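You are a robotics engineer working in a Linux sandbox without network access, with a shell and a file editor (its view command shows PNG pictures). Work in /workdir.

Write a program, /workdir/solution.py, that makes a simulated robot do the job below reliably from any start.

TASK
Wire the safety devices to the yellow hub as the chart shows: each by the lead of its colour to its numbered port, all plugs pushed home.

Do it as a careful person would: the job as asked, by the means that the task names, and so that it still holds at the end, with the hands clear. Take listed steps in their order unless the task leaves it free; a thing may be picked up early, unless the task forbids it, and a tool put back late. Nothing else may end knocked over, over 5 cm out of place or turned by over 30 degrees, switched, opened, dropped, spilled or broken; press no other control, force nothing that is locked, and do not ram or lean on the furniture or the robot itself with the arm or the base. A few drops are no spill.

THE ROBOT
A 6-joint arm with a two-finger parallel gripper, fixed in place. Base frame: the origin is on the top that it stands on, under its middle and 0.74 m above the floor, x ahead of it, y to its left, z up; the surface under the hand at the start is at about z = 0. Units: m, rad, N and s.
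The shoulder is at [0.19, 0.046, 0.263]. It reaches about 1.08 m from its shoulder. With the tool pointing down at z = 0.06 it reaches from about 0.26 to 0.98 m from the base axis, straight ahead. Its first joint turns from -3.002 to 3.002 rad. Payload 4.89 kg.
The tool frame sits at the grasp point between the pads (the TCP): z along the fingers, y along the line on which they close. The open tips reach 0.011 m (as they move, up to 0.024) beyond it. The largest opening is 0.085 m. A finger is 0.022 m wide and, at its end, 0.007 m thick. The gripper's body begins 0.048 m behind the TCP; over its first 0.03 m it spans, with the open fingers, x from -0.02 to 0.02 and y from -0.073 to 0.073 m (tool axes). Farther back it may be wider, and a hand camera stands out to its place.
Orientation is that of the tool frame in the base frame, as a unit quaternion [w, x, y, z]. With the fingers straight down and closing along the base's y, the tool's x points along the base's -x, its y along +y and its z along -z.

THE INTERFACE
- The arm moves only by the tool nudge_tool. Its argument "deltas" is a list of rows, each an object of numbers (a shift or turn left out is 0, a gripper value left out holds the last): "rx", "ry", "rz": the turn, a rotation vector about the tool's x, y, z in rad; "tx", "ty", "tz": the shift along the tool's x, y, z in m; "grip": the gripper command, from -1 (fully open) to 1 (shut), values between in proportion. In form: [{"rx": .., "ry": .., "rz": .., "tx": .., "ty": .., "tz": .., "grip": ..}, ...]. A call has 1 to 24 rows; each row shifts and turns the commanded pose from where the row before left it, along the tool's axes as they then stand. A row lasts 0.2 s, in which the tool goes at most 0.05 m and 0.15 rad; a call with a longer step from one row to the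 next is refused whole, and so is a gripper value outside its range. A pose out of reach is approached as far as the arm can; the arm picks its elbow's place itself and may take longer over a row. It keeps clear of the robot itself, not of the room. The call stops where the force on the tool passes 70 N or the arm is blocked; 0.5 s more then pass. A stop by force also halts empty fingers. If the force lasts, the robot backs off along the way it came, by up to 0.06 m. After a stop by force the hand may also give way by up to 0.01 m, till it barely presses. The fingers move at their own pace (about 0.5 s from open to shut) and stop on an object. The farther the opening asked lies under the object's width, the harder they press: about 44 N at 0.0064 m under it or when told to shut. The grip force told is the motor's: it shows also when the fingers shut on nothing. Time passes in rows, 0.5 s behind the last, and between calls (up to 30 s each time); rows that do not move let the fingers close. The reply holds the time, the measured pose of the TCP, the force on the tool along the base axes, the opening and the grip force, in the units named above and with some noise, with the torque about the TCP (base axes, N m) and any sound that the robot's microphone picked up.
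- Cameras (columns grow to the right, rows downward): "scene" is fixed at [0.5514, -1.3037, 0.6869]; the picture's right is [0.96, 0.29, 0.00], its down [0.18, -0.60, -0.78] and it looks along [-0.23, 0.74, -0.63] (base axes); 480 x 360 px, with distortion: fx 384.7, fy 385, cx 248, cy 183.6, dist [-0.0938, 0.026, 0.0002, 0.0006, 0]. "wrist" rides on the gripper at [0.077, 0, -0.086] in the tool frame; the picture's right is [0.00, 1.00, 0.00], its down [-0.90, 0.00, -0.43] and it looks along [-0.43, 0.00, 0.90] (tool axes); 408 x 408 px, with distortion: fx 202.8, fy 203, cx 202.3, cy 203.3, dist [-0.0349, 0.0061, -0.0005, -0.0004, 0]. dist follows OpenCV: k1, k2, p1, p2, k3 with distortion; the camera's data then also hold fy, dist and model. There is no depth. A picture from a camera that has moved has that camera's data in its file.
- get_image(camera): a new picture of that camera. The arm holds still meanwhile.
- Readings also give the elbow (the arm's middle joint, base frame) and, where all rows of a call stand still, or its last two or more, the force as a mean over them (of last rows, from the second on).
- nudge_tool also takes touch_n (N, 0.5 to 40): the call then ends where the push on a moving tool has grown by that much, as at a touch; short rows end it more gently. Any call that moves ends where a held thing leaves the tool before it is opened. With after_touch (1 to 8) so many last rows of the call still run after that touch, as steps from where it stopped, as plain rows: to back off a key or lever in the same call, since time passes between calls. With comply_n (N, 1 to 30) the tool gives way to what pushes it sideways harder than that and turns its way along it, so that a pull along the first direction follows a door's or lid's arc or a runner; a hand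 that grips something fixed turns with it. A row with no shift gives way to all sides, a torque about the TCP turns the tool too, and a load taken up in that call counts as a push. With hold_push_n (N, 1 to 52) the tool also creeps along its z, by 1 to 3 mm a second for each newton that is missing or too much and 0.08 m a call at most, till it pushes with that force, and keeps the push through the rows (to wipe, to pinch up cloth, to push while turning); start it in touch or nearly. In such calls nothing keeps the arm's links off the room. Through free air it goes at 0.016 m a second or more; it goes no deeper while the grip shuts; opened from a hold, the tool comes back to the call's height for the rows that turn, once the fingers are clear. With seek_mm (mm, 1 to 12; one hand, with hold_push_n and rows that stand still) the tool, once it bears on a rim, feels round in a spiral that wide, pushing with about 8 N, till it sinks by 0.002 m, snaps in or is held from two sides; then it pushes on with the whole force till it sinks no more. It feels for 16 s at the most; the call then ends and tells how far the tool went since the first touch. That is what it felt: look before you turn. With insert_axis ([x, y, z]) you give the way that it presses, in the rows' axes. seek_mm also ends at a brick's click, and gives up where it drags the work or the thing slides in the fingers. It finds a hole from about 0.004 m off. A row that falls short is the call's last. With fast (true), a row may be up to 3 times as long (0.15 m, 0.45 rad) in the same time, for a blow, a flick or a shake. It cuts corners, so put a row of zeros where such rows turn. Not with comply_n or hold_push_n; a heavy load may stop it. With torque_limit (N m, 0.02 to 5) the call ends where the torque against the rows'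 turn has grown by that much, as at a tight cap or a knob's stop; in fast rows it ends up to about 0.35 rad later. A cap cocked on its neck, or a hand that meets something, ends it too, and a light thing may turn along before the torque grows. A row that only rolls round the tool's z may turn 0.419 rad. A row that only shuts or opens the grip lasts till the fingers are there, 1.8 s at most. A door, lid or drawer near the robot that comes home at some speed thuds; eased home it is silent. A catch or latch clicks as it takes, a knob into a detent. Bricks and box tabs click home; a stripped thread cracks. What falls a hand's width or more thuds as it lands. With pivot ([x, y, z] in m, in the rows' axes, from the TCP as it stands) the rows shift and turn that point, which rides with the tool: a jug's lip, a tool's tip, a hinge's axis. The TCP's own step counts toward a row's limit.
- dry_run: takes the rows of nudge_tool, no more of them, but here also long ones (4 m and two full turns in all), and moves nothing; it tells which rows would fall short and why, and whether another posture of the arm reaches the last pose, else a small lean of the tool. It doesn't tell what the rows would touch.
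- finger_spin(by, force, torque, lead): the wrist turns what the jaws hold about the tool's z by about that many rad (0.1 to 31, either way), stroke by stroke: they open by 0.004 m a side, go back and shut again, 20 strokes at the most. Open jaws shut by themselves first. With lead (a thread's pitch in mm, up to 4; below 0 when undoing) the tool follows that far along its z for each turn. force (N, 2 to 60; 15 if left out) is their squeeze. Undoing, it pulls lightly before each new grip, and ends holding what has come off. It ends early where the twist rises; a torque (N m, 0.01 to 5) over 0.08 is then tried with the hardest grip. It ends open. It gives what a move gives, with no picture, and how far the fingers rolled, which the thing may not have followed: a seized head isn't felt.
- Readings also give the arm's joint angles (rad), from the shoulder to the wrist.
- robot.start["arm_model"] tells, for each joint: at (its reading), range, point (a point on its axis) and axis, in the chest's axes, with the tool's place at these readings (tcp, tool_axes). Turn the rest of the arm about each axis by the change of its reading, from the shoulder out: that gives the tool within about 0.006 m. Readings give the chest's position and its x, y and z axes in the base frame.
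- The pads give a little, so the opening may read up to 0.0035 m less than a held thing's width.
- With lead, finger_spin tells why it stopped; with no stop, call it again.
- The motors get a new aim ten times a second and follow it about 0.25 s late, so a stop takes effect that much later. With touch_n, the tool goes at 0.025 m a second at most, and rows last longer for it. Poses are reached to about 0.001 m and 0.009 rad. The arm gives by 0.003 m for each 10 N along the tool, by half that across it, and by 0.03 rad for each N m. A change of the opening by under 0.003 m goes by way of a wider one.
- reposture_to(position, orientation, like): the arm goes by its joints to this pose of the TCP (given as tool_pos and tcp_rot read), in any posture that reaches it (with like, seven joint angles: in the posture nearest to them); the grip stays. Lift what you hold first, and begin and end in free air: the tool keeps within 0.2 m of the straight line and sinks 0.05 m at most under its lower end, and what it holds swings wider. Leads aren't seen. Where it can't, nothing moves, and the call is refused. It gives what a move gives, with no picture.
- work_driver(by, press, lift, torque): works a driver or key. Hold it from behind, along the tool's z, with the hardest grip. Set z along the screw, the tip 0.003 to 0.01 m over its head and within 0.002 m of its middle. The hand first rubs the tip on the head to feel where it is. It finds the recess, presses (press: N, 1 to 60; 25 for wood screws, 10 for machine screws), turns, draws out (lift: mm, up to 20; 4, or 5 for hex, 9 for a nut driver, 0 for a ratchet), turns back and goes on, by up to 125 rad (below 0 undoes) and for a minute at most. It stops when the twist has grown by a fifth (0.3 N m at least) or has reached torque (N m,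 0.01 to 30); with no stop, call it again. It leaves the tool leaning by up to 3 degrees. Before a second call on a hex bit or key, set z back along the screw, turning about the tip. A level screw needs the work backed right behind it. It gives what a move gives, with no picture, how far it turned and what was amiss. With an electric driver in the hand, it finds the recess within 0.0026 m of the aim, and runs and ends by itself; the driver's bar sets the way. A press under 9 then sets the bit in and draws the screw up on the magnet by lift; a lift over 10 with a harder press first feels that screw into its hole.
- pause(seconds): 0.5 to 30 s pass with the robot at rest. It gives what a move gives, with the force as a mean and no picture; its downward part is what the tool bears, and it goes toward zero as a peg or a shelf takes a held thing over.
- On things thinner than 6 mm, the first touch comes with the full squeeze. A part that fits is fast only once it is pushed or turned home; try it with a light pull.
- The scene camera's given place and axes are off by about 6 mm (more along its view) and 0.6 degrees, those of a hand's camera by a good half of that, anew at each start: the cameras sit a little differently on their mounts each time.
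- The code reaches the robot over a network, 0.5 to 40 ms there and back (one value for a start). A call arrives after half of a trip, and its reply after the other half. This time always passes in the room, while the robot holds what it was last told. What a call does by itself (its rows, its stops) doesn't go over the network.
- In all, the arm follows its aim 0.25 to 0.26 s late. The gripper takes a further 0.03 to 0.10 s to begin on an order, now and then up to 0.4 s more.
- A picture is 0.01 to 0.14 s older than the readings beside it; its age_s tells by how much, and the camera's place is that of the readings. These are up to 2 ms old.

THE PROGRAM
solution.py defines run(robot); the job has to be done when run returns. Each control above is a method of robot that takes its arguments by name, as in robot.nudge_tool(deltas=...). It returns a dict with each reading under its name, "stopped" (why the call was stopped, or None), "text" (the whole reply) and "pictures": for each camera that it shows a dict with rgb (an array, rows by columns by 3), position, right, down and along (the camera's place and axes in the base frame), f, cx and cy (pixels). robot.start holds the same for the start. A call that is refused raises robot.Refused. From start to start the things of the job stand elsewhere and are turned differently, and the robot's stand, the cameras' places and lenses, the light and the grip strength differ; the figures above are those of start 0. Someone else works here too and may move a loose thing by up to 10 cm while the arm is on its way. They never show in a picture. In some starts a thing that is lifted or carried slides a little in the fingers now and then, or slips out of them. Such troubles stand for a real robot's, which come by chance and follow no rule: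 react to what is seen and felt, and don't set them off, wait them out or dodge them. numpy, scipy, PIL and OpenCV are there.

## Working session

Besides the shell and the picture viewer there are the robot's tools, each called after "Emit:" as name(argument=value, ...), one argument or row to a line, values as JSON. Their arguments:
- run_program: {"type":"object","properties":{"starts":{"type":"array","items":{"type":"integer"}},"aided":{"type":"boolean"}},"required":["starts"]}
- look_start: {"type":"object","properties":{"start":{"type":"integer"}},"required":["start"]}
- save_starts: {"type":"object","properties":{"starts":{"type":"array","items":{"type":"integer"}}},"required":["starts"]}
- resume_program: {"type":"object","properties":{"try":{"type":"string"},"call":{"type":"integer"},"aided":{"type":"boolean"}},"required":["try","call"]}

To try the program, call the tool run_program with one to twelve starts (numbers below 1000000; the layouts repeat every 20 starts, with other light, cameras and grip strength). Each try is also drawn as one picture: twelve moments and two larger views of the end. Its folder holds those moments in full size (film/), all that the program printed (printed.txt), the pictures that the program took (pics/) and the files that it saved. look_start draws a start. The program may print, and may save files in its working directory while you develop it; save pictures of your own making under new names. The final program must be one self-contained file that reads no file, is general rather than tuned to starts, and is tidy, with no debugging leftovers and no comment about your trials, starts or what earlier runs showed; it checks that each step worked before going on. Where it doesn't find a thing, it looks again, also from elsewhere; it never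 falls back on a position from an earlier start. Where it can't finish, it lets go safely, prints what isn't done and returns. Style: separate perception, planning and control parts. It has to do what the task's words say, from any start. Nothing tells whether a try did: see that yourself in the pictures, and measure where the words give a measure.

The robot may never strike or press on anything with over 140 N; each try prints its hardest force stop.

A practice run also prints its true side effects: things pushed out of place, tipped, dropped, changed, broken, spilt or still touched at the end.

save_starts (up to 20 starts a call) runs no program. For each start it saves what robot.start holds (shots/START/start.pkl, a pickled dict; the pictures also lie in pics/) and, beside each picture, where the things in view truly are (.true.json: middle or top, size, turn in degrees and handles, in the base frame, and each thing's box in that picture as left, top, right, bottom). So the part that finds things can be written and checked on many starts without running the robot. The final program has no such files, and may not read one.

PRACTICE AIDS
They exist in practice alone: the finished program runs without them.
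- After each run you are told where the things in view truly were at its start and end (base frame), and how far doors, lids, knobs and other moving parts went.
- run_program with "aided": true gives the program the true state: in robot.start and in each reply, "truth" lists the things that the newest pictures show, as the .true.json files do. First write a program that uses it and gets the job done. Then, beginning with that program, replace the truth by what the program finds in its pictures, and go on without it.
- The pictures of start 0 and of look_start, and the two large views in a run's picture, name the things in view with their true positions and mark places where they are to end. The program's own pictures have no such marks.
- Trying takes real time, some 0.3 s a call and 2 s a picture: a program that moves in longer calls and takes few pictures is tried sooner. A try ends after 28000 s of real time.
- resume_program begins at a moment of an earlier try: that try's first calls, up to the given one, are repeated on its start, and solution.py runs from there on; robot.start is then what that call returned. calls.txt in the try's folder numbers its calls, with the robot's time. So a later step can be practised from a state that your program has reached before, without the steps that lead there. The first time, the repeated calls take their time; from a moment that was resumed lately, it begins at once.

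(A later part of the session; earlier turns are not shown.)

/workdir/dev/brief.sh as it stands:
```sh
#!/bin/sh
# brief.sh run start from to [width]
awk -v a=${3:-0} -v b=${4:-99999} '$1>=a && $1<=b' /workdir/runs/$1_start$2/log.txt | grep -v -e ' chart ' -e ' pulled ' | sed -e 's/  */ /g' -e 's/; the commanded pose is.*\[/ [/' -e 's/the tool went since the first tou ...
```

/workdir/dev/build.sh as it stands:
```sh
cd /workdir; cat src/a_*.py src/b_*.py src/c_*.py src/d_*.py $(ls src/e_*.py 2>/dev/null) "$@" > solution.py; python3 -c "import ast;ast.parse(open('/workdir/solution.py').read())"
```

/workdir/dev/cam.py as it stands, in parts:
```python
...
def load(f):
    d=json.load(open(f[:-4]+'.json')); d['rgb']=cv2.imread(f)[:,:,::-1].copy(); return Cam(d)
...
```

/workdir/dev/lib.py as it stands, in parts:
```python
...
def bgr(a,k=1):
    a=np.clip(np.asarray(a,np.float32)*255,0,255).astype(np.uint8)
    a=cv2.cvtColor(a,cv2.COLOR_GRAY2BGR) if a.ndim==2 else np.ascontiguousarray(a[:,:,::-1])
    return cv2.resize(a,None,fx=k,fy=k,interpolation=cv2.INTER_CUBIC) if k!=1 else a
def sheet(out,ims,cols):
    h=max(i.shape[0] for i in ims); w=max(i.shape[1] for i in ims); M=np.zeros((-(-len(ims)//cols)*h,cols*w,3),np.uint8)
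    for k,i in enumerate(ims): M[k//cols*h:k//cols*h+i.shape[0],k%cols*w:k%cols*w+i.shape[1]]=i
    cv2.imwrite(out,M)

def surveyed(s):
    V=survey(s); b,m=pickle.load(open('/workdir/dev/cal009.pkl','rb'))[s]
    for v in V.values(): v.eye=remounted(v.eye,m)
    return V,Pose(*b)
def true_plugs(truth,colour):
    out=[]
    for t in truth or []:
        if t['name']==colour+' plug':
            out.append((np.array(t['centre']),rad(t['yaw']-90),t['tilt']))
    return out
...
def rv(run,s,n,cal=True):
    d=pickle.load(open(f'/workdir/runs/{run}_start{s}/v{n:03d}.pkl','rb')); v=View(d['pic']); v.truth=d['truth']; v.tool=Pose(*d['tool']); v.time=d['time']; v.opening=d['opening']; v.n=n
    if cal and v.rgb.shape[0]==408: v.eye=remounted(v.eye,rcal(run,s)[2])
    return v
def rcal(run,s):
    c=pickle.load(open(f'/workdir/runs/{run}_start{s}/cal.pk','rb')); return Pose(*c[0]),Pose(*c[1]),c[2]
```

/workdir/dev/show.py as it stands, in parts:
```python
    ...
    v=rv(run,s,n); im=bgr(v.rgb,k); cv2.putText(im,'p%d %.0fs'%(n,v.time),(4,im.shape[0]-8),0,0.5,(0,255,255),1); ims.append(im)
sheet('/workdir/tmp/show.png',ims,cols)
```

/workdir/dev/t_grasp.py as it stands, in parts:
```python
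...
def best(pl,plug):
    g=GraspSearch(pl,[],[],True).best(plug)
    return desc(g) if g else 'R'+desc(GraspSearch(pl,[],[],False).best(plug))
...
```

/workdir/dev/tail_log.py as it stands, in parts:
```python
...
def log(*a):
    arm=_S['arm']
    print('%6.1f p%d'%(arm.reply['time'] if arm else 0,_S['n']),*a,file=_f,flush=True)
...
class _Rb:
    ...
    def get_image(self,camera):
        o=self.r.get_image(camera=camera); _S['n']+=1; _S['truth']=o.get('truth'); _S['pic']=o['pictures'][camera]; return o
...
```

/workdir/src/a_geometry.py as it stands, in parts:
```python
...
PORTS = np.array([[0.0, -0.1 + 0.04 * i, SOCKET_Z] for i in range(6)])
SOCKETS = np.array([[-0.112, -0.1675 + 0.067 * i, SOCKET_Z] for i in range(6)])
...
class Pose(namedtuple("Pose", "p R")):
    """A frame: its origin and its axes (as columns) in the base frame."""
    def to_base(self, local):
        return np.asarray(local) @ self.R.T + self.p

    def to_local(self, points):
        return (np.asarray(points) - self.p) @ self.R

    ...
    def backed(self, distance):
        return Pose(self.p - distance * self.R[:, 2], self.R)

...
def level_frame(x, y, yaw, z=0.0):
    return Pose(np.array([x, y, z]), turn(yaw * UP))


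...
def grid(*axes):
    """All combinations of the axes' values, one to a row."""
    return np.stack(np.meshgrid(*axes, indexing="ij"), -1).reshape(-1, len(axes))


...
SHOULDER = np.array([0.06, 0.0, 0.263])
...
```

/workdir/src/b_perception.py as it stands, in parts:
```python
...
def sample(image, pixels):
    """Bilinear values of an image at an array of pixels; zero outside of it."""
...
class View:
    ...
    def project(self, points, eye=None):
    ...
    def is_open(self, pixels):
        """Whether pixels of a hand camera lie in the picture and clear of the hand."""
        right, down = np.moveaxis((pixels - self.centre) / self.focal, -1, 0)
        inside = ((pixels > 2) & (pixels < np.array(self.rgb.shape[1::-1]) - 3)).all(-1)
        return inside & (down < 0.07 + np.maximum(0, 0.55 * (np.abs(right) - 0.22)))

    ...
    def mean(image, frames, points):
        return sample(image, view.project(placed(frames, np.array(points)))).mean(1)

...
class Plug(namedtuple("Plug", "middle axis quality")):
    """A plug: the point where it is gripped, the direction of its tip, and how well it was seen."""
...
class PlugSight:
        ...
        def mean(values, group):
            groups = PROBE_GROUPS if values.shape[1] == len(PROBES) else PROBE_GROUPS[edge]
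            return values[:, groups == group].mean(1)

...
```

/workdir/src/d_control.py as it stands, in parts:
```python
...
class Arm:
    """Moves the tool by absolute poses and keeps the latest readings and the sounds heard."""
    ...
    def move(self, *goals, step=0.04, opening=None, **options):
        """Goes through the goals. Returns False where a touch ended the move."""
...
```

```bash
cd /workdir && sh dev/brief.sh 011 18 449 530 150 | grep -v ' hov '; sh dev/brief.sh 011 10 340 380 150| grep -v ' hov '; cat > dev/show2.py <<'EOF'
import sys; sys.path.insert(0,'/workdir/dev')
from lib import *
# show2.py run cols k  s:n,n,n s:n,n
run=sys.argv[1]; cols=int(sys.argv[2]); k=float(sys.argv[3]); ims=[]
for a in sys.argv[4:]:
    s,ns=a.split(':')
    for n in ns.split(','):
        v=rv(run,int(s),int(n)); im=bgr(v.rgb,k); cv2.putText(im,'s%s p%s %.0fs'%(s,n,v.time),(4,im.shape[0]-8),0,0.5,(0,255,255),1); ims.append(im)
sheet('/workdir/tmp/show.png',ims,cols)
EOF
python3 dev/show2.py 011 4 1 18:29,30,70,71 18:72,77,78,79 10:56,57,58,59 14:76,77,78,79
```

```text
 449.8 p69 grasp 0.4 s85 r0 m5.0 w29 off [-0.2 0. 0.3] [0.3 0.3 0.5]
 463.9 p70 pushed OK [ -1.1 0. -14.7] [ 1.3 -0.5 0.7] 0 0.0145 
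 464.8 p70 == orange True False
 471.2 p70 * heard: pop [-0.4, -0.5, -0.6]
 480.1 p71 pushed OK [ 0.1 0.1 -11.9] [ 0.4 0. -0.7] 1 0.0145 
 482.9 p71 * [-0.9, 5.8, -22.8]
 482.9 p71 == orange False True
 485.3 p71 * heard: pop [-0.9, -0.5, -0.8]
 486.7 p73 see orange | -50 226 12 y31 s13 q0.90 (e -0.3 -0.4 -1.4 s16) 
 491.4 p75 see orange | -50 226 12 y32 s14 q0.86 (e -0.6 0.0 -1.5 s16) 
 496.3 p76 grasp 0.3 s85 r-0 m5.0 w29 off [-0.1 -0.7 0.3] [-0.1 0.6 0.3]
 512.9 p77 pushed OK [ 0.1 0.1 -14.5] [ 1. -0.3 -0.8] 3 0.0154 
 520.5 p80 seat orange port 0.86 -1.5
 520.5 p80 seat white port 0.31 12.0
 520.5 p80 seat blue port 0.87 0.0
 520.5 p80 seat green port 0.82 2.0
 520.5 p80 seat orange socket 0.78 0.0
 520.5 p80 seat white socket 0.86 1.0
 520.5 p80 seat blue socket 0.89 1.5
 520.5 p80 seat green socket 0.86 1.0
 520.5 p80 == red False False
 525.6 p82 see red | 74 -457 7 y7 s0 q0.87 (e -1.6 -0.9 -1.1 s0) | 70 -415 6 y7 s0 q0.86 (e -1.2 -1.1 -1.1 s0) 
 345.1 p56 pushed OK [ -0.6 -0.2 -14.6] [ 0.4 -0.1 -0.3] 1 0.014 
 346.0 p56 == orange True False
 352.5 p56 * heard: pop [0.2, 1.5, 0.0]
 361.1 p57 pushed OK [ 0.4 -0.4 -12. ] [-0. 0.3 -1.8] 0 0.0141 
 364.0 p57 * [-1.5, 7.3, -23.6]
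 364.0 p57 == orange False True
 366.4 p57 * heard: pop, thud [0.2, -1.3, -0.7]
 367.8 p59 see orange | -21 252 12 y63 s3 q0.89 (e -0.4 -0.4 1.2 s5) 
 374.3 p61 see orange | -21 252 11 y64 s4 q0.89 (e -0.7 -0.1 0.2 s5) 
 379.0 p62 grasp 0.0 s85 r-0 m8.0 w29 off [ 0.5 -0.2 -0.4] [0.4 0.9 0. ]
```

View /workdir/tmp/show.png

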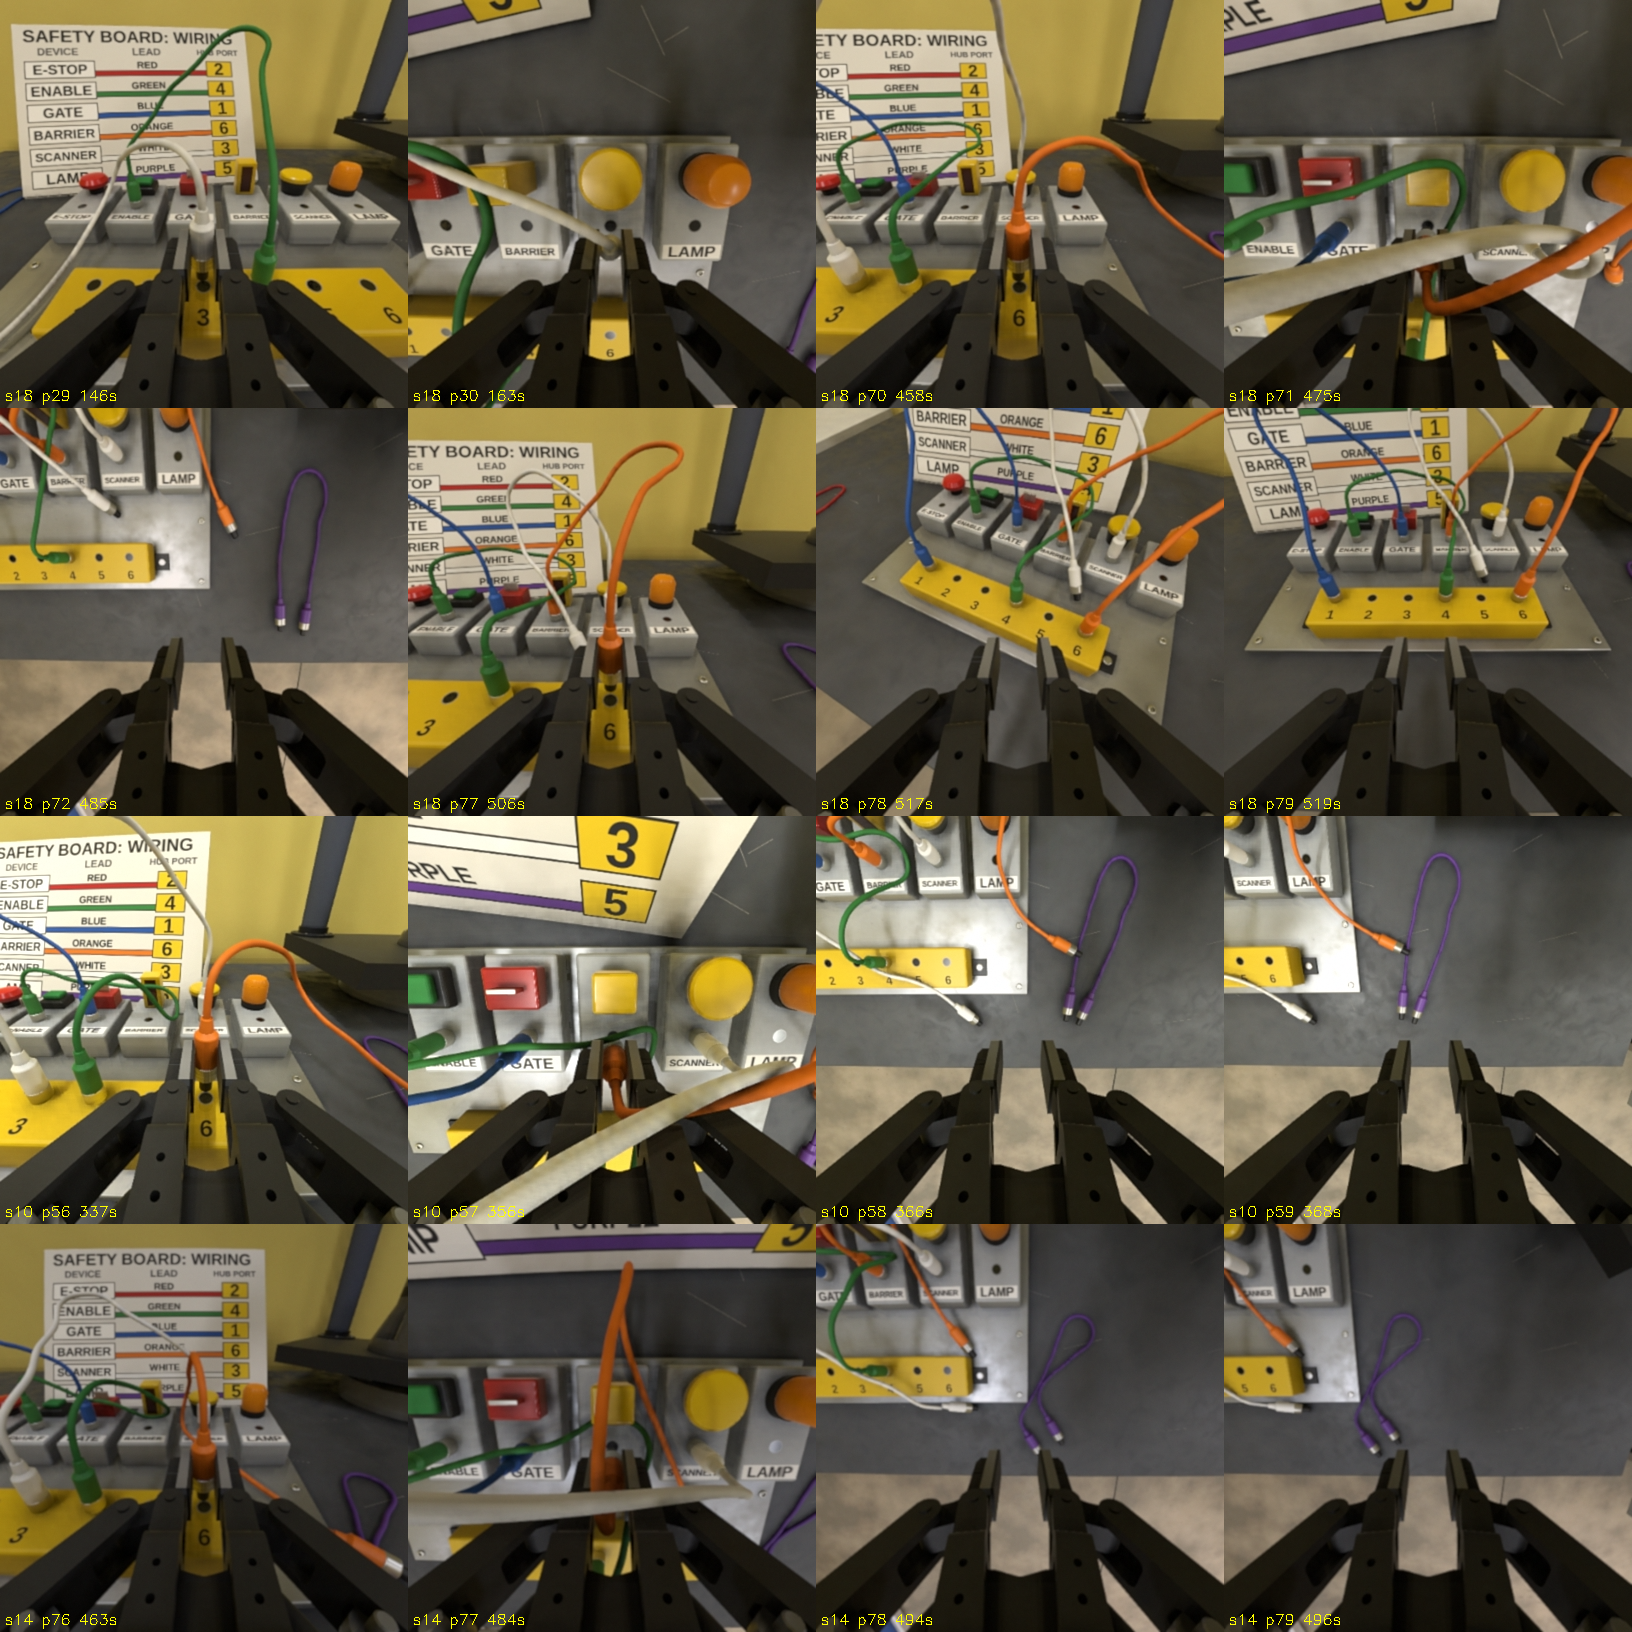

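```bash
cd /workdir && cat dev/t_grasp.py | head -40; ls shots/0 shots/0/pics; ls runs/009_start0/*.pkl
```

```text
exec(open('/workdir/dev/lib.py').read())
def layout(s):
    if s<12:
        V,b=surveyed(s); c=find_chart(V['chart'],b)
    else:
        b=find_board(png(glob.glob(f'/workdir/shots/{s}/pics/*scene.png')[0])); c=chart_frame(*b.to_base([-0.25,0,0])[:2],b.yaw)
    T={}
    for f in glob.glob(f'/workdir/shots/{s}/pics/*.true.json'):
        for t in json.load(open(f))['things']: T[(t['name'],tuple(t['centre']))]=t
    return b,c,list(T.values())
if not os.path.exists('/workdir/dev/layouts.pkl'):
    pickle.dump([(tuple(b),tuple(c),T) for b,c,T in map(layout,range(20))],open('/workdir/dev/layouts.pkl','wb'))
L=[(Pose(*b),Pose(*c),T) for b,c,T in pickle.load(open('/workdir/dev/layouts.pkl','rb'))]
clutter=lambda views,board,points: np.zeros(points.shape[:-1])
def desc(g):
    if g is None: return 'NONE'
    a=g.plug.axis@g.pose.R
    return '%.1f(s%.0f%s r%.0f m%.1f w%.0f)'%(g.cost,np.degrees(np.arccos(a[2])),'f' if a[0]>0 else '',np.degrees(np.arcsin(g.pose.R[2,1])),g.margin*1000,g.opening*1000)
def best(pl,plug):
    g=GraspSearch(pl,[],[],True).best(plug)
    return desc(g) if g else 'R'+desc(GraspSearch(pl,[],[],False).best(plug))
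if __name__=='__main__':
  for s in range(20):
    b,c,T=L[s]; pl=Planner(b,furniture(b,c,[])); line=''; t=time.time()
    for col in COLOURS:
        r=[best(pl,Plug(p-0.0045*heading(y),heading(y),0.9)) for p,y,_ in true_plugs(T,col)]
        if any(not x.startswith('0.') for x in r): line+=' %s %s'%(col,' '.join(r))
    ok=all(pl.clearance(around_seated(b.to_base(p),b.yaw+np.pi,rad(a)),hand_spheres(0.024))>0 for p in PORTS for a in (10,45,85))
    dv=min(pl.clearance(around_seated(b.to_base(p),b.yaw+np.pi,rad(10)),hand_spheres(0.024)[~TIP_SPHERES]) for p in SOCKETS)
    print(s,'%.0fs'%(time.time()-t),ok,'%.3f'%dv,line,flush=True)
  b,c,T=L[0]; pl=Planner(b,furniture(b,c,[SOCKETS[1]]))
  for u,v,z,y,sl in [(-.029,.121,.017,59,7),(-.062,.08,.028,43,27),(-.066,-.166,.03,-58,34),(-.065,-.185,.023,-66,24),(-.142,.214,.007,7,0),(-.028,-.104,.041,-58,72),(-.018,.364,.007,11,0),(-.072,0,.015,90,0),(-.025,0,.015,90,0),(-.19,0,.007,90,0)]:
    n=np.r_[b.to_base([u,v,z]),b.yaw+rad(y),rad(sl)]; print((u,v,z,y,sl),best(pl,Plug(n[:3],plug_axes(n),0.9)))
shots/0:
pics
start.pkl

shots/0/pics:
000_scene.json
000_scene.png
000_scene.true.json
000_wrist.json
000_wrist.png
000_wrist.true.json
runs/009_start0/00_over.pkl
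runs/009_start0/01_chart.pkl
runs/009_start0/02_cal1.pkl
runs/009_start0/03_cal2.pkl
runs/009_start0/04_cal3.pkl
runs/009_start0/05_far.pkl
runs/009_start0/06_far2.pkl
runs/009_start0/07_near.pkl
runs/009_start0/08_near2.pkl
```

```bash
cd /workdir && cat > tmp/top.py <<'EOF'
import sys; sys.path.insert(0,'/workdir/dev')
from lib import *
ims=[]
for s in range(12):
    V,b=surveyed(s)
    us,vs=np.arange(-0.36,0.2,0.002),np.arange(-0.56,0.56,0.002)
    pts=b.to_base(grid(us,vs,[0.004])).reshape(len(us),len(vs),3)
    acc=np.zeros((len(us),len(vs),3)); best=np.full(acc.shape[:2],-9.)
    for k in ('far','far2','near','near2','over','cal1'):
        if k not in V: continue
        v=V[k]; px=v.project(pts); ok=v.is_open(px)&(v.eye.to_local(pts)[...,2]>0.05)
        w=np.where(ok,-np.linalg.norm(pts-v.eye.p,axis=2),-9); m=w>best
        acc[m]=sample(v.rgb,px)[m]; best[m]=w[m]
    im=bgr(acc); cv2.putText(im,str(s),(4,20),0,0.7,(0,255,255),2); ims.append(im)
sheet('/workdir/tmp/show.png',ims,3)
L=pickle.load(open('/workdir/dev/layouts.pkl','rb'))
for s,(b,c,T) in enumerate(L):
    b=Pose(*b); line='%2d J1 %s'%(s,(b.to_local(SHOULDER)[:2]*100).round().astype(int))
    for col in ('red','blue','white','green','purple','orange'):
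        P=[b.to_local(p)[:2] for p,y,_ in true_plugs(T,col)]
        line+=' %s %s'%(col[0],(np.mean(P,0)*100).round().astype(int) if P else '-')
    print(line)
EOF
python3 tmp/top.py
```

```text
 0 J1 [-23  51] r [ 11 -37] b [ -8 -34] w [  8 -24] g [11 26] p - o [11 44]
 1 J1 [-23  51] r [-10 -41] b [  6 -36] w [ -6 -28] g [ 8 21] p - o [ 5 45]
 2 J1 [-18  51] r [ -4 -42] b [ 10 -23] w [ -4 -25] g [11 19] p - o [ 6 46]
 3 J1 [-25  47] r [ 12 -35] b [-10 -36] w [ -6 -25] g [13 27] p - o [ 7 42]
 4 J1 [-23  51] r [ -7 -43] b [ 10 -29] w [ 11 -16] g [-4 27] p - o [ 2 50]
 5 J1 [-25  47] r [ -7 -40] b [  6 -37] w [ 11 -26] g [ 2 27] p - o [ 9 43]
 6 J1 [-25  47] r [  7 -46] b [ -2 -36] w [  9 -28] g [ 9 23] p - o [-7 43]
 7 J1 [-25  47] r [ -3 -44] b [  4 -34] w [ -8 -25] g [ 5 27] p - o [ 9 40]
 8 J1 [-23  51] r [ -7 -42] b [ 11 -29] w [ -1 -24] g [-1 26] p - o [ 2 45]
 9 J1 [-25  47] r [ -5 -44] b [ -3 -34] w [  4 -30] g [-7 25] p - o [ 7 46]
10 J1 [-23  51] r [  2 -46] b [ 11 -21] w [ -6 -26] g [10 18] p - o [ 9 44]
11 J1 [-25  47] r [ 11 -32] b [ 12 -23] w [  0 -28] g [10 16] p - o [ 9 45]
12 J1 [-23  51] r [  5 -45] b [ -6 -34] w [ 11 -17] g [10 23] p - o [13 42]
13 J1 [-28  45] r [ 12 -47] b [  3 -37] w [ 14 -28] g [-3 28] p - o [12 36]
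14 J1 [-25  45] r [  6 -46] b [ 12 -24] w [ -1 -29] g [-9 23] p - o [-2 45]
15 J1 [-26  52] r [ 11 -28] b [ -9 -34] w [  3 -29] g [ 9 21] p - o [ 8 42]
16 J1 [-24  50] r [  4 -45] b [ 11 -32] w [ -1 -28] g [11 19] p - o [11 43]
17 J1 [-27  47] r [ -3 -44] b [ 10 -29] w [ -2 -25] g [ 7 23] p - o [ 4 43]
18 J1 [-27  50] r [  7 -43] b [ -5 -35] w [ 11 -21] g [-12  25] p - o [-6 45]
19 J1 [-24  53] r [ -7 -42] b [ -4 -31] w [ 10 -13] g [11 32] p - o [ 8 46]
```

View /workdir/tmp/show.png

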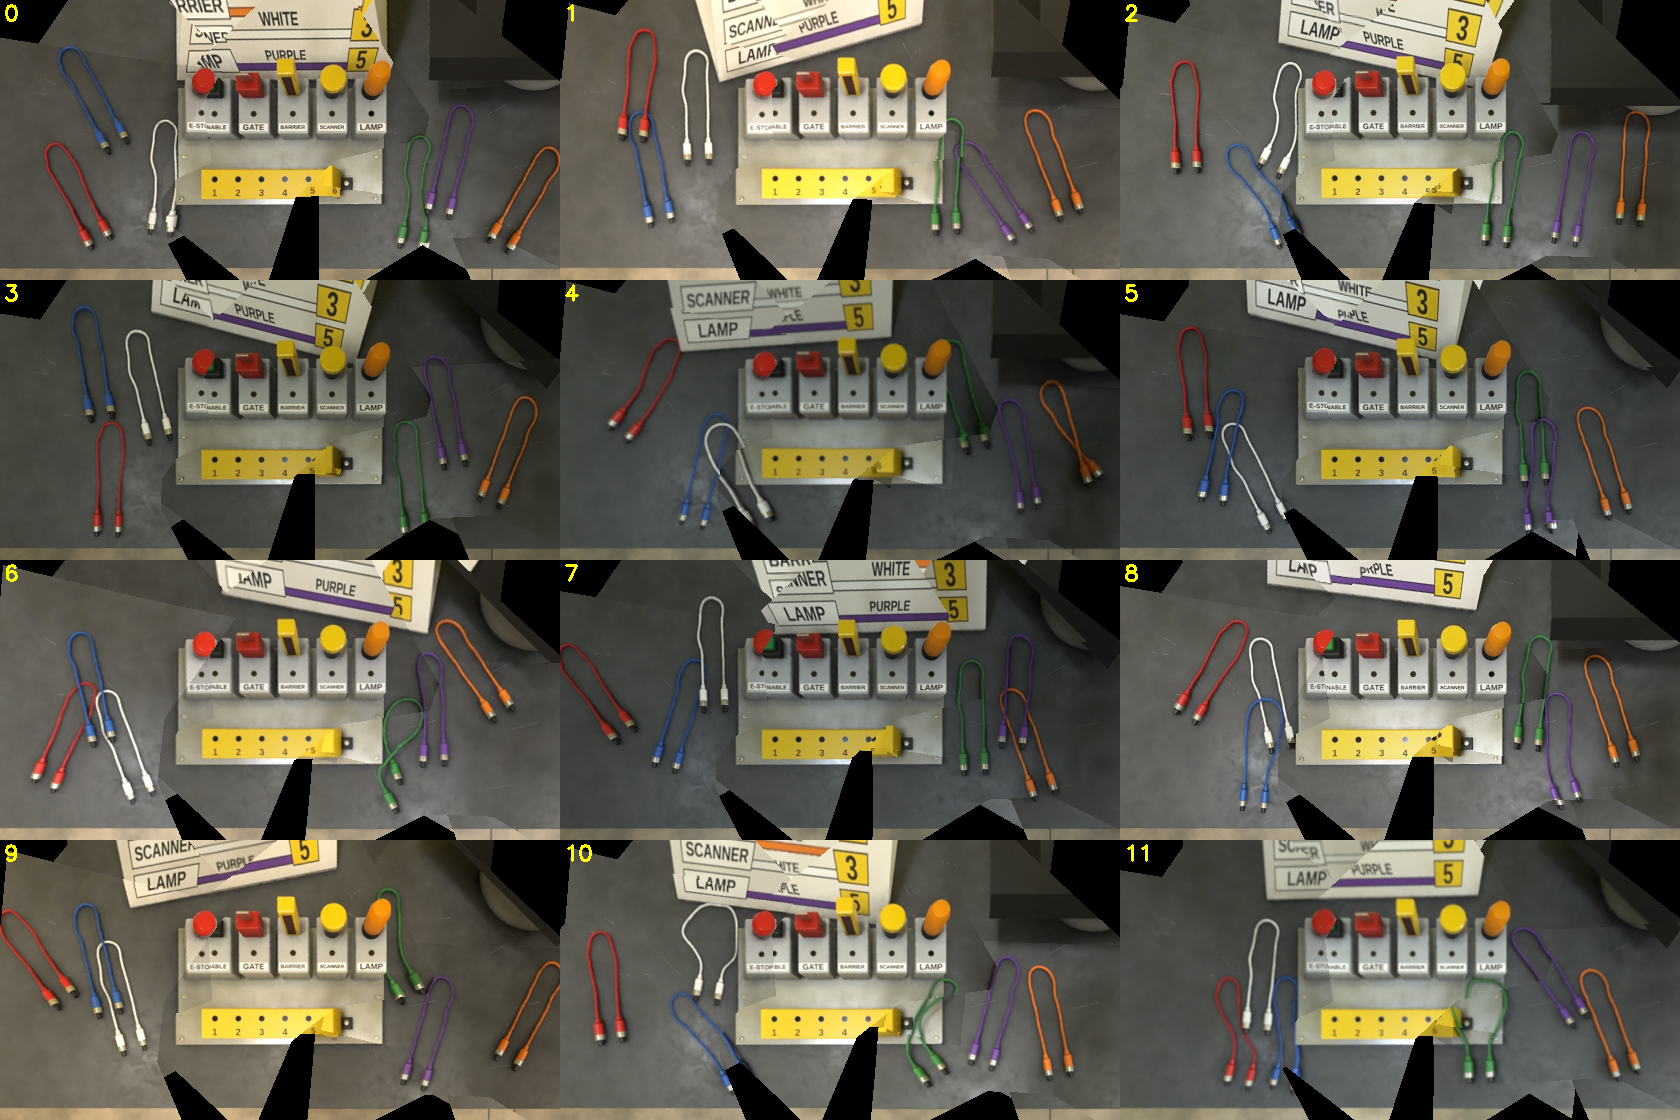

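```bash
cd /workdir && head -5 runs/011_start10/calls.txt | cut -c1-200; awk '$0 ~ /^ *[0-9]+/' runs/011_start10/calls.txt | sed -n '225,262p' | cut -c1-110; python3 - <<'EOF'
import sys; sys.path.insert(0,'/workdir/dev')
from lib import *
for s in (10,14,18,6):
    b,c,m=rcal('011',s); print(s,b.p,b.yaw)
EOF
```

```text
1 1.9 s nudge_tool
2 1.9 s get_image
3 4.7 s nudge_tool
4 4.8 s get_image
5 7.0 s nudge_tool
225 410.7 s nudge_tool
226 410.7 s get_image
227 415.2 s nudge_tool
228 415.3 s get_image
229 416.9 s nudge_tool
230 416.9 s get_image
231 419.1 s nudge_tool
232 419.1 s get_image
233 420.8 s nudge_tool
234 422.5 s nudge_tool
235 423.4 s nudge_tool
236 424.3 s nudge_tool
237 426.2 s nudge_tool
238 430.8 s nudge_tool
239 431.8 s nudge_tool
240 431.8 s get_image
241 437.4 s nudge_tool
242 438.3 s nudge_tool
243 442.3 s nudge_tool
244 443.2 s nudge_tool
245 444.8 s nudge_tool
246 447.3 s nudge_tool
247 449.0 s nudge_tool
248 449.1 s get_image
249 453.5 s nudge_tool
250 454.5 s nudge_tool
251 457.1 s nudge_tool
252 459.9 s nudge_tool
253 460.0 s get_image
254 461.4 s nudge_tool
255 461.4 s get_image
256 474.2 s nudge_tool
257 474.2 s get_image
258 476.6 s nudge_tool
259 476.7 s get_image
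260 479.1 s nudge_tool
261 479.1 s get_image
262 480.6 s nudge_tool
10 [ 0.2909 -0.5095 -0.0005] 0.0022686927955342215
14 [ 0.5674 -0.1541 -0.0009] 0.7867362518610902
18 [ 0.2919 -0.51   -0.0011] 0.0026735884249909385
6 [ 0.5671 -0.1544  0.0003] 0.7882470543867278
```

```bash
cd /workdir && grep -n -E ' (35[2-9]|36[0-4])\.[0-9] s' runs/011_start10/calls.txt | tr '\n' ';'; echo; grep -E ' (47[1-9]|48[0-3])\.[0-9] s' runs/011_start18/calls.txt | tr '\n' ';'; echo; grep -E ' (47[5-9]|48[0-9]|49[0-2])\.[0-9] s' runs/011_start14/calls.txt | tr '\n' ';'
cat > dev/tail_exit.py <<'EOF'

def run(robot):
    arm=Arm(robot)
    board=level_frame(0.2909,-0.5095,0.0023,-0.0005)
    def pic(tag):
        a=robot.get_image(camera='scene')['pictures']['scene']['rgb']; b=robot.get_image(camera='wrist')['pictures']['wrist']['rgb']
        cv2.imwrite('x_%s_s.png'%tag,np.asarray(a)[:,:,::-1]); cv2.imwrite('x_%s_w.png'%tag,np.asarray(b)[:,:,::-1])
        print(tag,board.to_local(arm.pose.p).round(3),(board.R.T@arm.force).round(1),arm.reply['torque'],dict(arm.sounds))
    pic('0')
    for k in range(1,6):
        arm.move(arm.aim.backed(0.02),step=0.01); pic(str(k))
        if np.linalg.norm(arm.force)>5: break
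EOF
sh dev/build.sh dev/tail_exit.py
```

```text
189:189 352.5 s nudge_tool;190:190 354.8 s nudge_tool;191:191 356.5 s nudge_tool;192:192 356.6 s get_image;193:193 361.1 s nudge_tool;194:194 362.1 s nudge_tool;195:195 364.0 s nudge_tool;
251 471.2 s nudge_tool;252 473.5 s nudge_tool;253 475.3 s nudge_tool;254 475.3 s get_image;255 480.1 s nudge_tool;256 481.0 s nudge_tool;257 482.9 s nudge_tool;
263 477.1 s nudge_tool;264 478.1 s nudge_tool;265 479.6 s nudge_tool;266 481.9 s nudge_tool;267 483.7 s nudge_tool;268 483.7 s get_image;269 488.9 s nudge_tool;270 489.9 s nudge_tool;271 491.8 s nudge_tool;
```

Emit:
resume_program(
  try="runs/011_start10",
  call=194,
)

```text
start 10: the program ran to its end; ended at 369 s after 17 calls; force stops 0; side effects: sb white lead is still touched; picture: runs/012_start10/film.png
truly, at the start (base frame, m): red lead middle [0.196, -0.983, 0.003]; red plug middle [0.315, -0.987, 0.007], turned 98.0 degrees; red plug middle [0.309, -0.946, 0.007], turned 98.0 degrees; green lead middle [0.287, -0.335, 0.015]; green plug middle [0.401, -0.344, 0.007], turned 126.0 degrees; green plug middle [0.377, -0.31, 0.007], turned 127.0 degrees; blue lead middle [0.308, -0.786, 0.003]; blue plug middle [0.414, -0.735, 0.007], turned 119.0 degrees; blue plug middle [0.393, -0.698, 0.007], turned 119.0 degrees; orange lead middle [0.265, -0.097, 0.003]; orange plug middle [0.385, -0.095, 0.007], turned 101.0 degrees; orange plug middle [0.378, -0.054, 0.007], turned 101.0 degrees; white lead middle [0.124, -0.765, 0.003]; white plug middle [0.228, -0.794, 0.007], turned 80.0 degrees; white plug middle [0.236, -0.753, 0.007], turned 80.0 degrees; purple lead middle [0.246, -0.191, 0.003]
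truly, at the end (base frame, m): red lead middle [0.196, -0.983, 0.003]; red plug middle [0.315, -0.987, 0.007], turned 98.0 degrees; red plug middle [0.309, -0.946, 0.007], turned 98.0 degrees; green lead middle [0.204, -0.498, 0.086]; green plug middle [0.179, -0.61, 0.055], turned 89.0 degrees; green plug middle [0.29, -0.49, 0.055], turned -179.0 degrees; blue lead middle [0.208, -0.621, 0.139]; blue plug middle [0.292, -0.61, 0.055], turned 44.0 degrees; blue plug middle [0.179, -0.543, 0.055], turned 88.0 degrees; orange lead middle [0.18, -0.363, 0.096]; orange plug middle [0.179, -0.476, 0.055], turned 89.0 degrees; orange plug middle [0.264, -0.248, 0.013], turned 139.0 degrees; white lead middle [0.22, -0.494, 0.167]; white plug middle [0.289, -0.529, 0.055], turned 134.0 degrees; white plug middle [0.179, -0.411, 0.055], turned 93.0 degrees; purple lead middle [0.244, -0.2, 0.003]
0 [-0.109  0.033  0.074] [0.5 0.7 0.2] [0.02, 0.01, 0.06] {}
1 [-0.106  0.031  0.093] [ 1.1 -0.2 -0.5] [-0.02, -0.01, -0.02] {}
2 [-0.102  0.031  0.113] [-0.3  0.   0.1] [-0.01, 0.01, -0.02] {}
3 [-0.097  0.032  0.132] [ 0.8 -0.  -0.2] [-0.02, 0.0, 0.03] {}
4 [-0.092  0.034  0.151] [ 0.6 -0.  -3.8] [0.14, 0.16, 0.06] {}
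5 [-0.087  0.035  0.164] [  3.5   3.6 -16.7] [0.61, 0.61, 0.2] {}
```

```bash
cd /workdir && python3 - <<'EOF'
import cv2,numpy as np
ims=[]
for k in (0,3,5):
    a=cv2.imread(f'runs/012_start10/x_{k}_s.png'); ims.append(a)
print(ims[0].shape)
w=[cv2.resize(cv2.imread(f'runs/012_start10/x_{k}_w.png'),(480,480)) for k in (0,3,5)]
c=[cv2.resize(a[70:230,110:270],(480,480),interpolation=cv2.INTER_CUBIC) for a in ims]
cv2.imwrite('tmp/show.png',np.vstack([np.hstack(c),np.hstack(w)]))
EOF
```

```text
(360, 480, 3)
```

View /workdir/tmp/show.png

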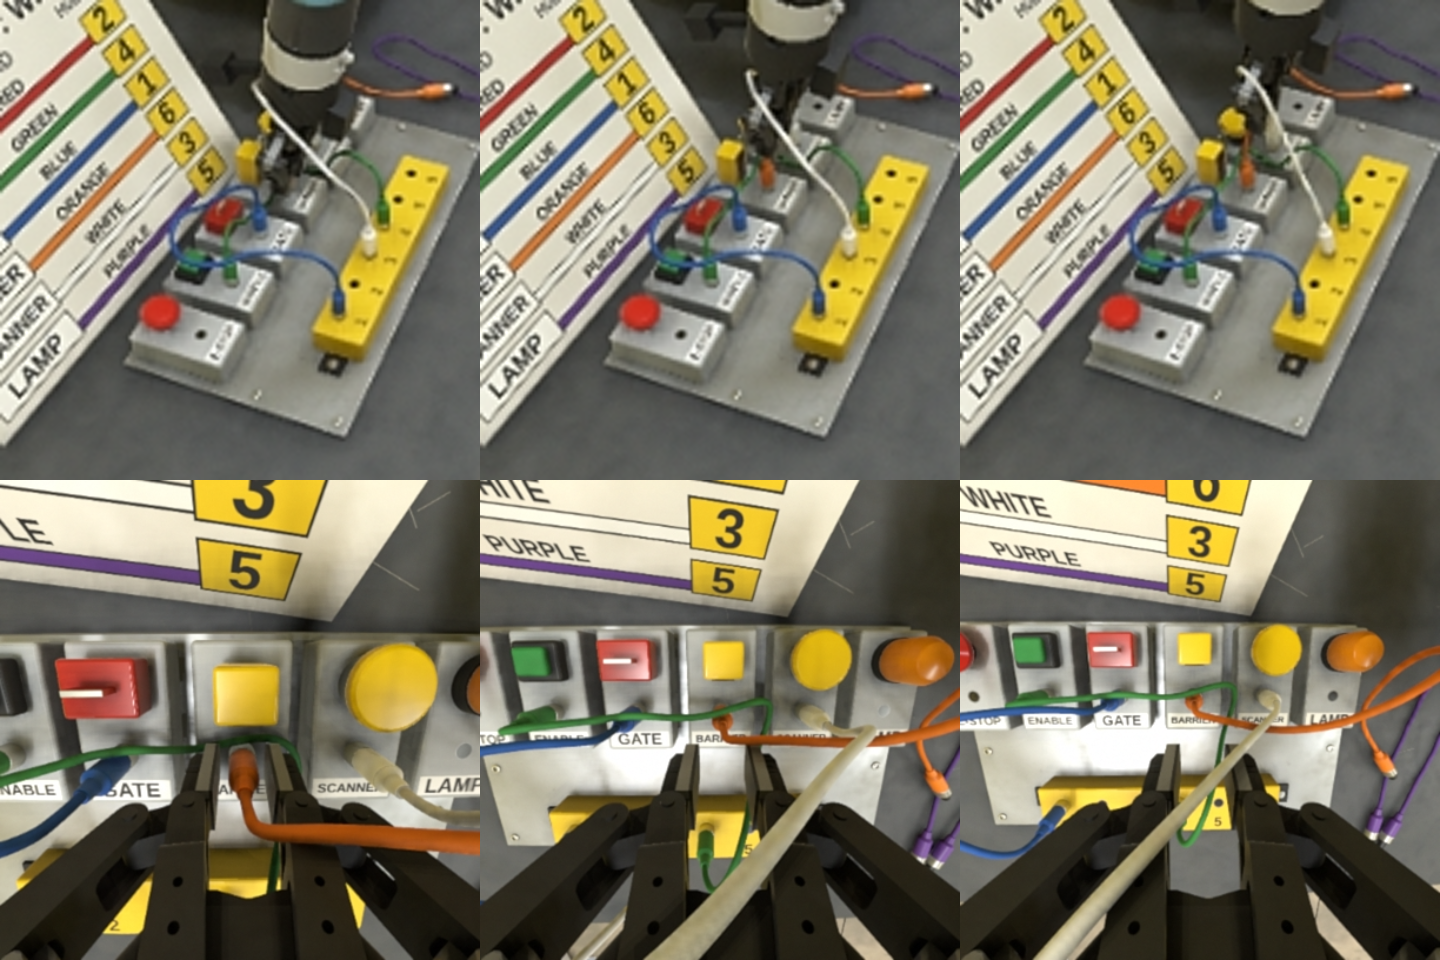

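```bash
cd /workdir && cat > dev/t_seatz.py <<'EOF'
import sys; sys.path.insert(0,'/workdir/dev')
from lib import *
run=sys.argv[1]
for s in map(int,sys.argv[2:]):
    b,_,_=rcal(run,s); H={}
    for f in sorted(glob.glob(f'/workdir/runs/{run}_start{s}/v*.pkl')):
        d=pickle.load(open(f,'rb'))
        for t in d['truth'] or []:
            if 'plug' not in t['name']: continue
            c=b.to_local(t['centre'])
            for nm,S in (('P',PORTS),('D',SOCKETS)):
                k=np.argmin(np.hypot(*(S-c)[:,:2].T))
                if np.hypot(*(S[k]-c)[:2])<0.003 and t['centre'][2]<0.066:
                    h=H.setdefault(t['name'][0]+nm,[]); z=round(t['centre'][2]*1000,1)
                    if not h or h[-1][1]!=z: h.append((int(d['time']),z))
    print(s,'; '.join('%s %s'%(k,' '.join('%g@%d'%(z,t) for t,z in v)) for k,v in H.items() if any(z!=55 for t,z in v)))
EOF
python3 dev/t_seatz.py 011 0 2 4 5 6 10 14 18; python3 -c "
import pickle;d=pickle.load(open('/workdir/runs/011_start6/v070.pkl','rb'));print(d['truth'][:2])"
```

```text
0 
2 bD 55@554 56@1368 58@1381; rD 55@1460 56@1571
4 
5 oD 57@454; rP 56@596
6 gP 55@199 58@336
10 wD 55@199 56@366; rP 56@506
14 wD 55@304 56@494
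18 wD 55@267 56@485
[{'name': 'red lead', 'centre': [0.834, -0.476, 0.003], 'corners': [[0.925, -0.462, 0.007], [0.911, -0.422, 0.007], [0.757, -0.49, 0.002], [0.768, -0.516, 0.002]], 'top_z': 0.007}, {'name': 'red plug', 'centre': [0.949, -0.452, 0.007], 'size': [0.014, 0.014, 0.053], 'yaw': 114.0, 'tilt': 90, 'foot_top_z': [0.0, 0.014]}]
```

```bash
cd /workdir && cat > dev/held_data.py <<'EOF'
import sys; sys.path.insert(0,'/workdir/dev')
from lib import *
def held_cases(run,starts):
    for s in starts:
        b,_,_=rcal(run,s)
        L=[l.split() for l in open(f'/workdir/runs/{run}_start{s}/log.txt') if ' == ' in l]
        for f in sorted(glob.glob(f'/workdir/runs/{run}_start{s}/held*.pk')):
            n=int(f[-6:-3]); v=rv(run,s,n); h=Plug(*pickle.load(open(f,'rb')))
            col=[l[3] for l in L if float(l[0])<=v.time][-1]
            c=v.tool.to_base(h.tip-0.0275*h.axis)
            T=[t for t in v.truth or [] if t['name']==col+' plug' and np.linalg.norm(t['centre']-c)<0.02]
            yield s,n,v,h,col,(T[0] if T else None),b
if __name__=='__main__':
    ims=[]
    for s,n,v,h,col,T,b in held_cases('011',(0,6,18)):
        if len(ims)>=48: break
        p=v.project(v.tool.to_base(h.middle)).astype(int)
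        im=bgr(v.rgb[p[1]-70:p[1]+70,p[0]-32:p[0]+32],2); cv2.putText(im,'%d/%d %s'%(s,n,T['tilt'] if T else ''),(2,12),0,0.4,(0,255,255),1); ims.append(im)
    sheet('/workdir/tmp/show.png',ims,12)
EOF
python3 dev/held_data.py
```

```text
(no output)
```

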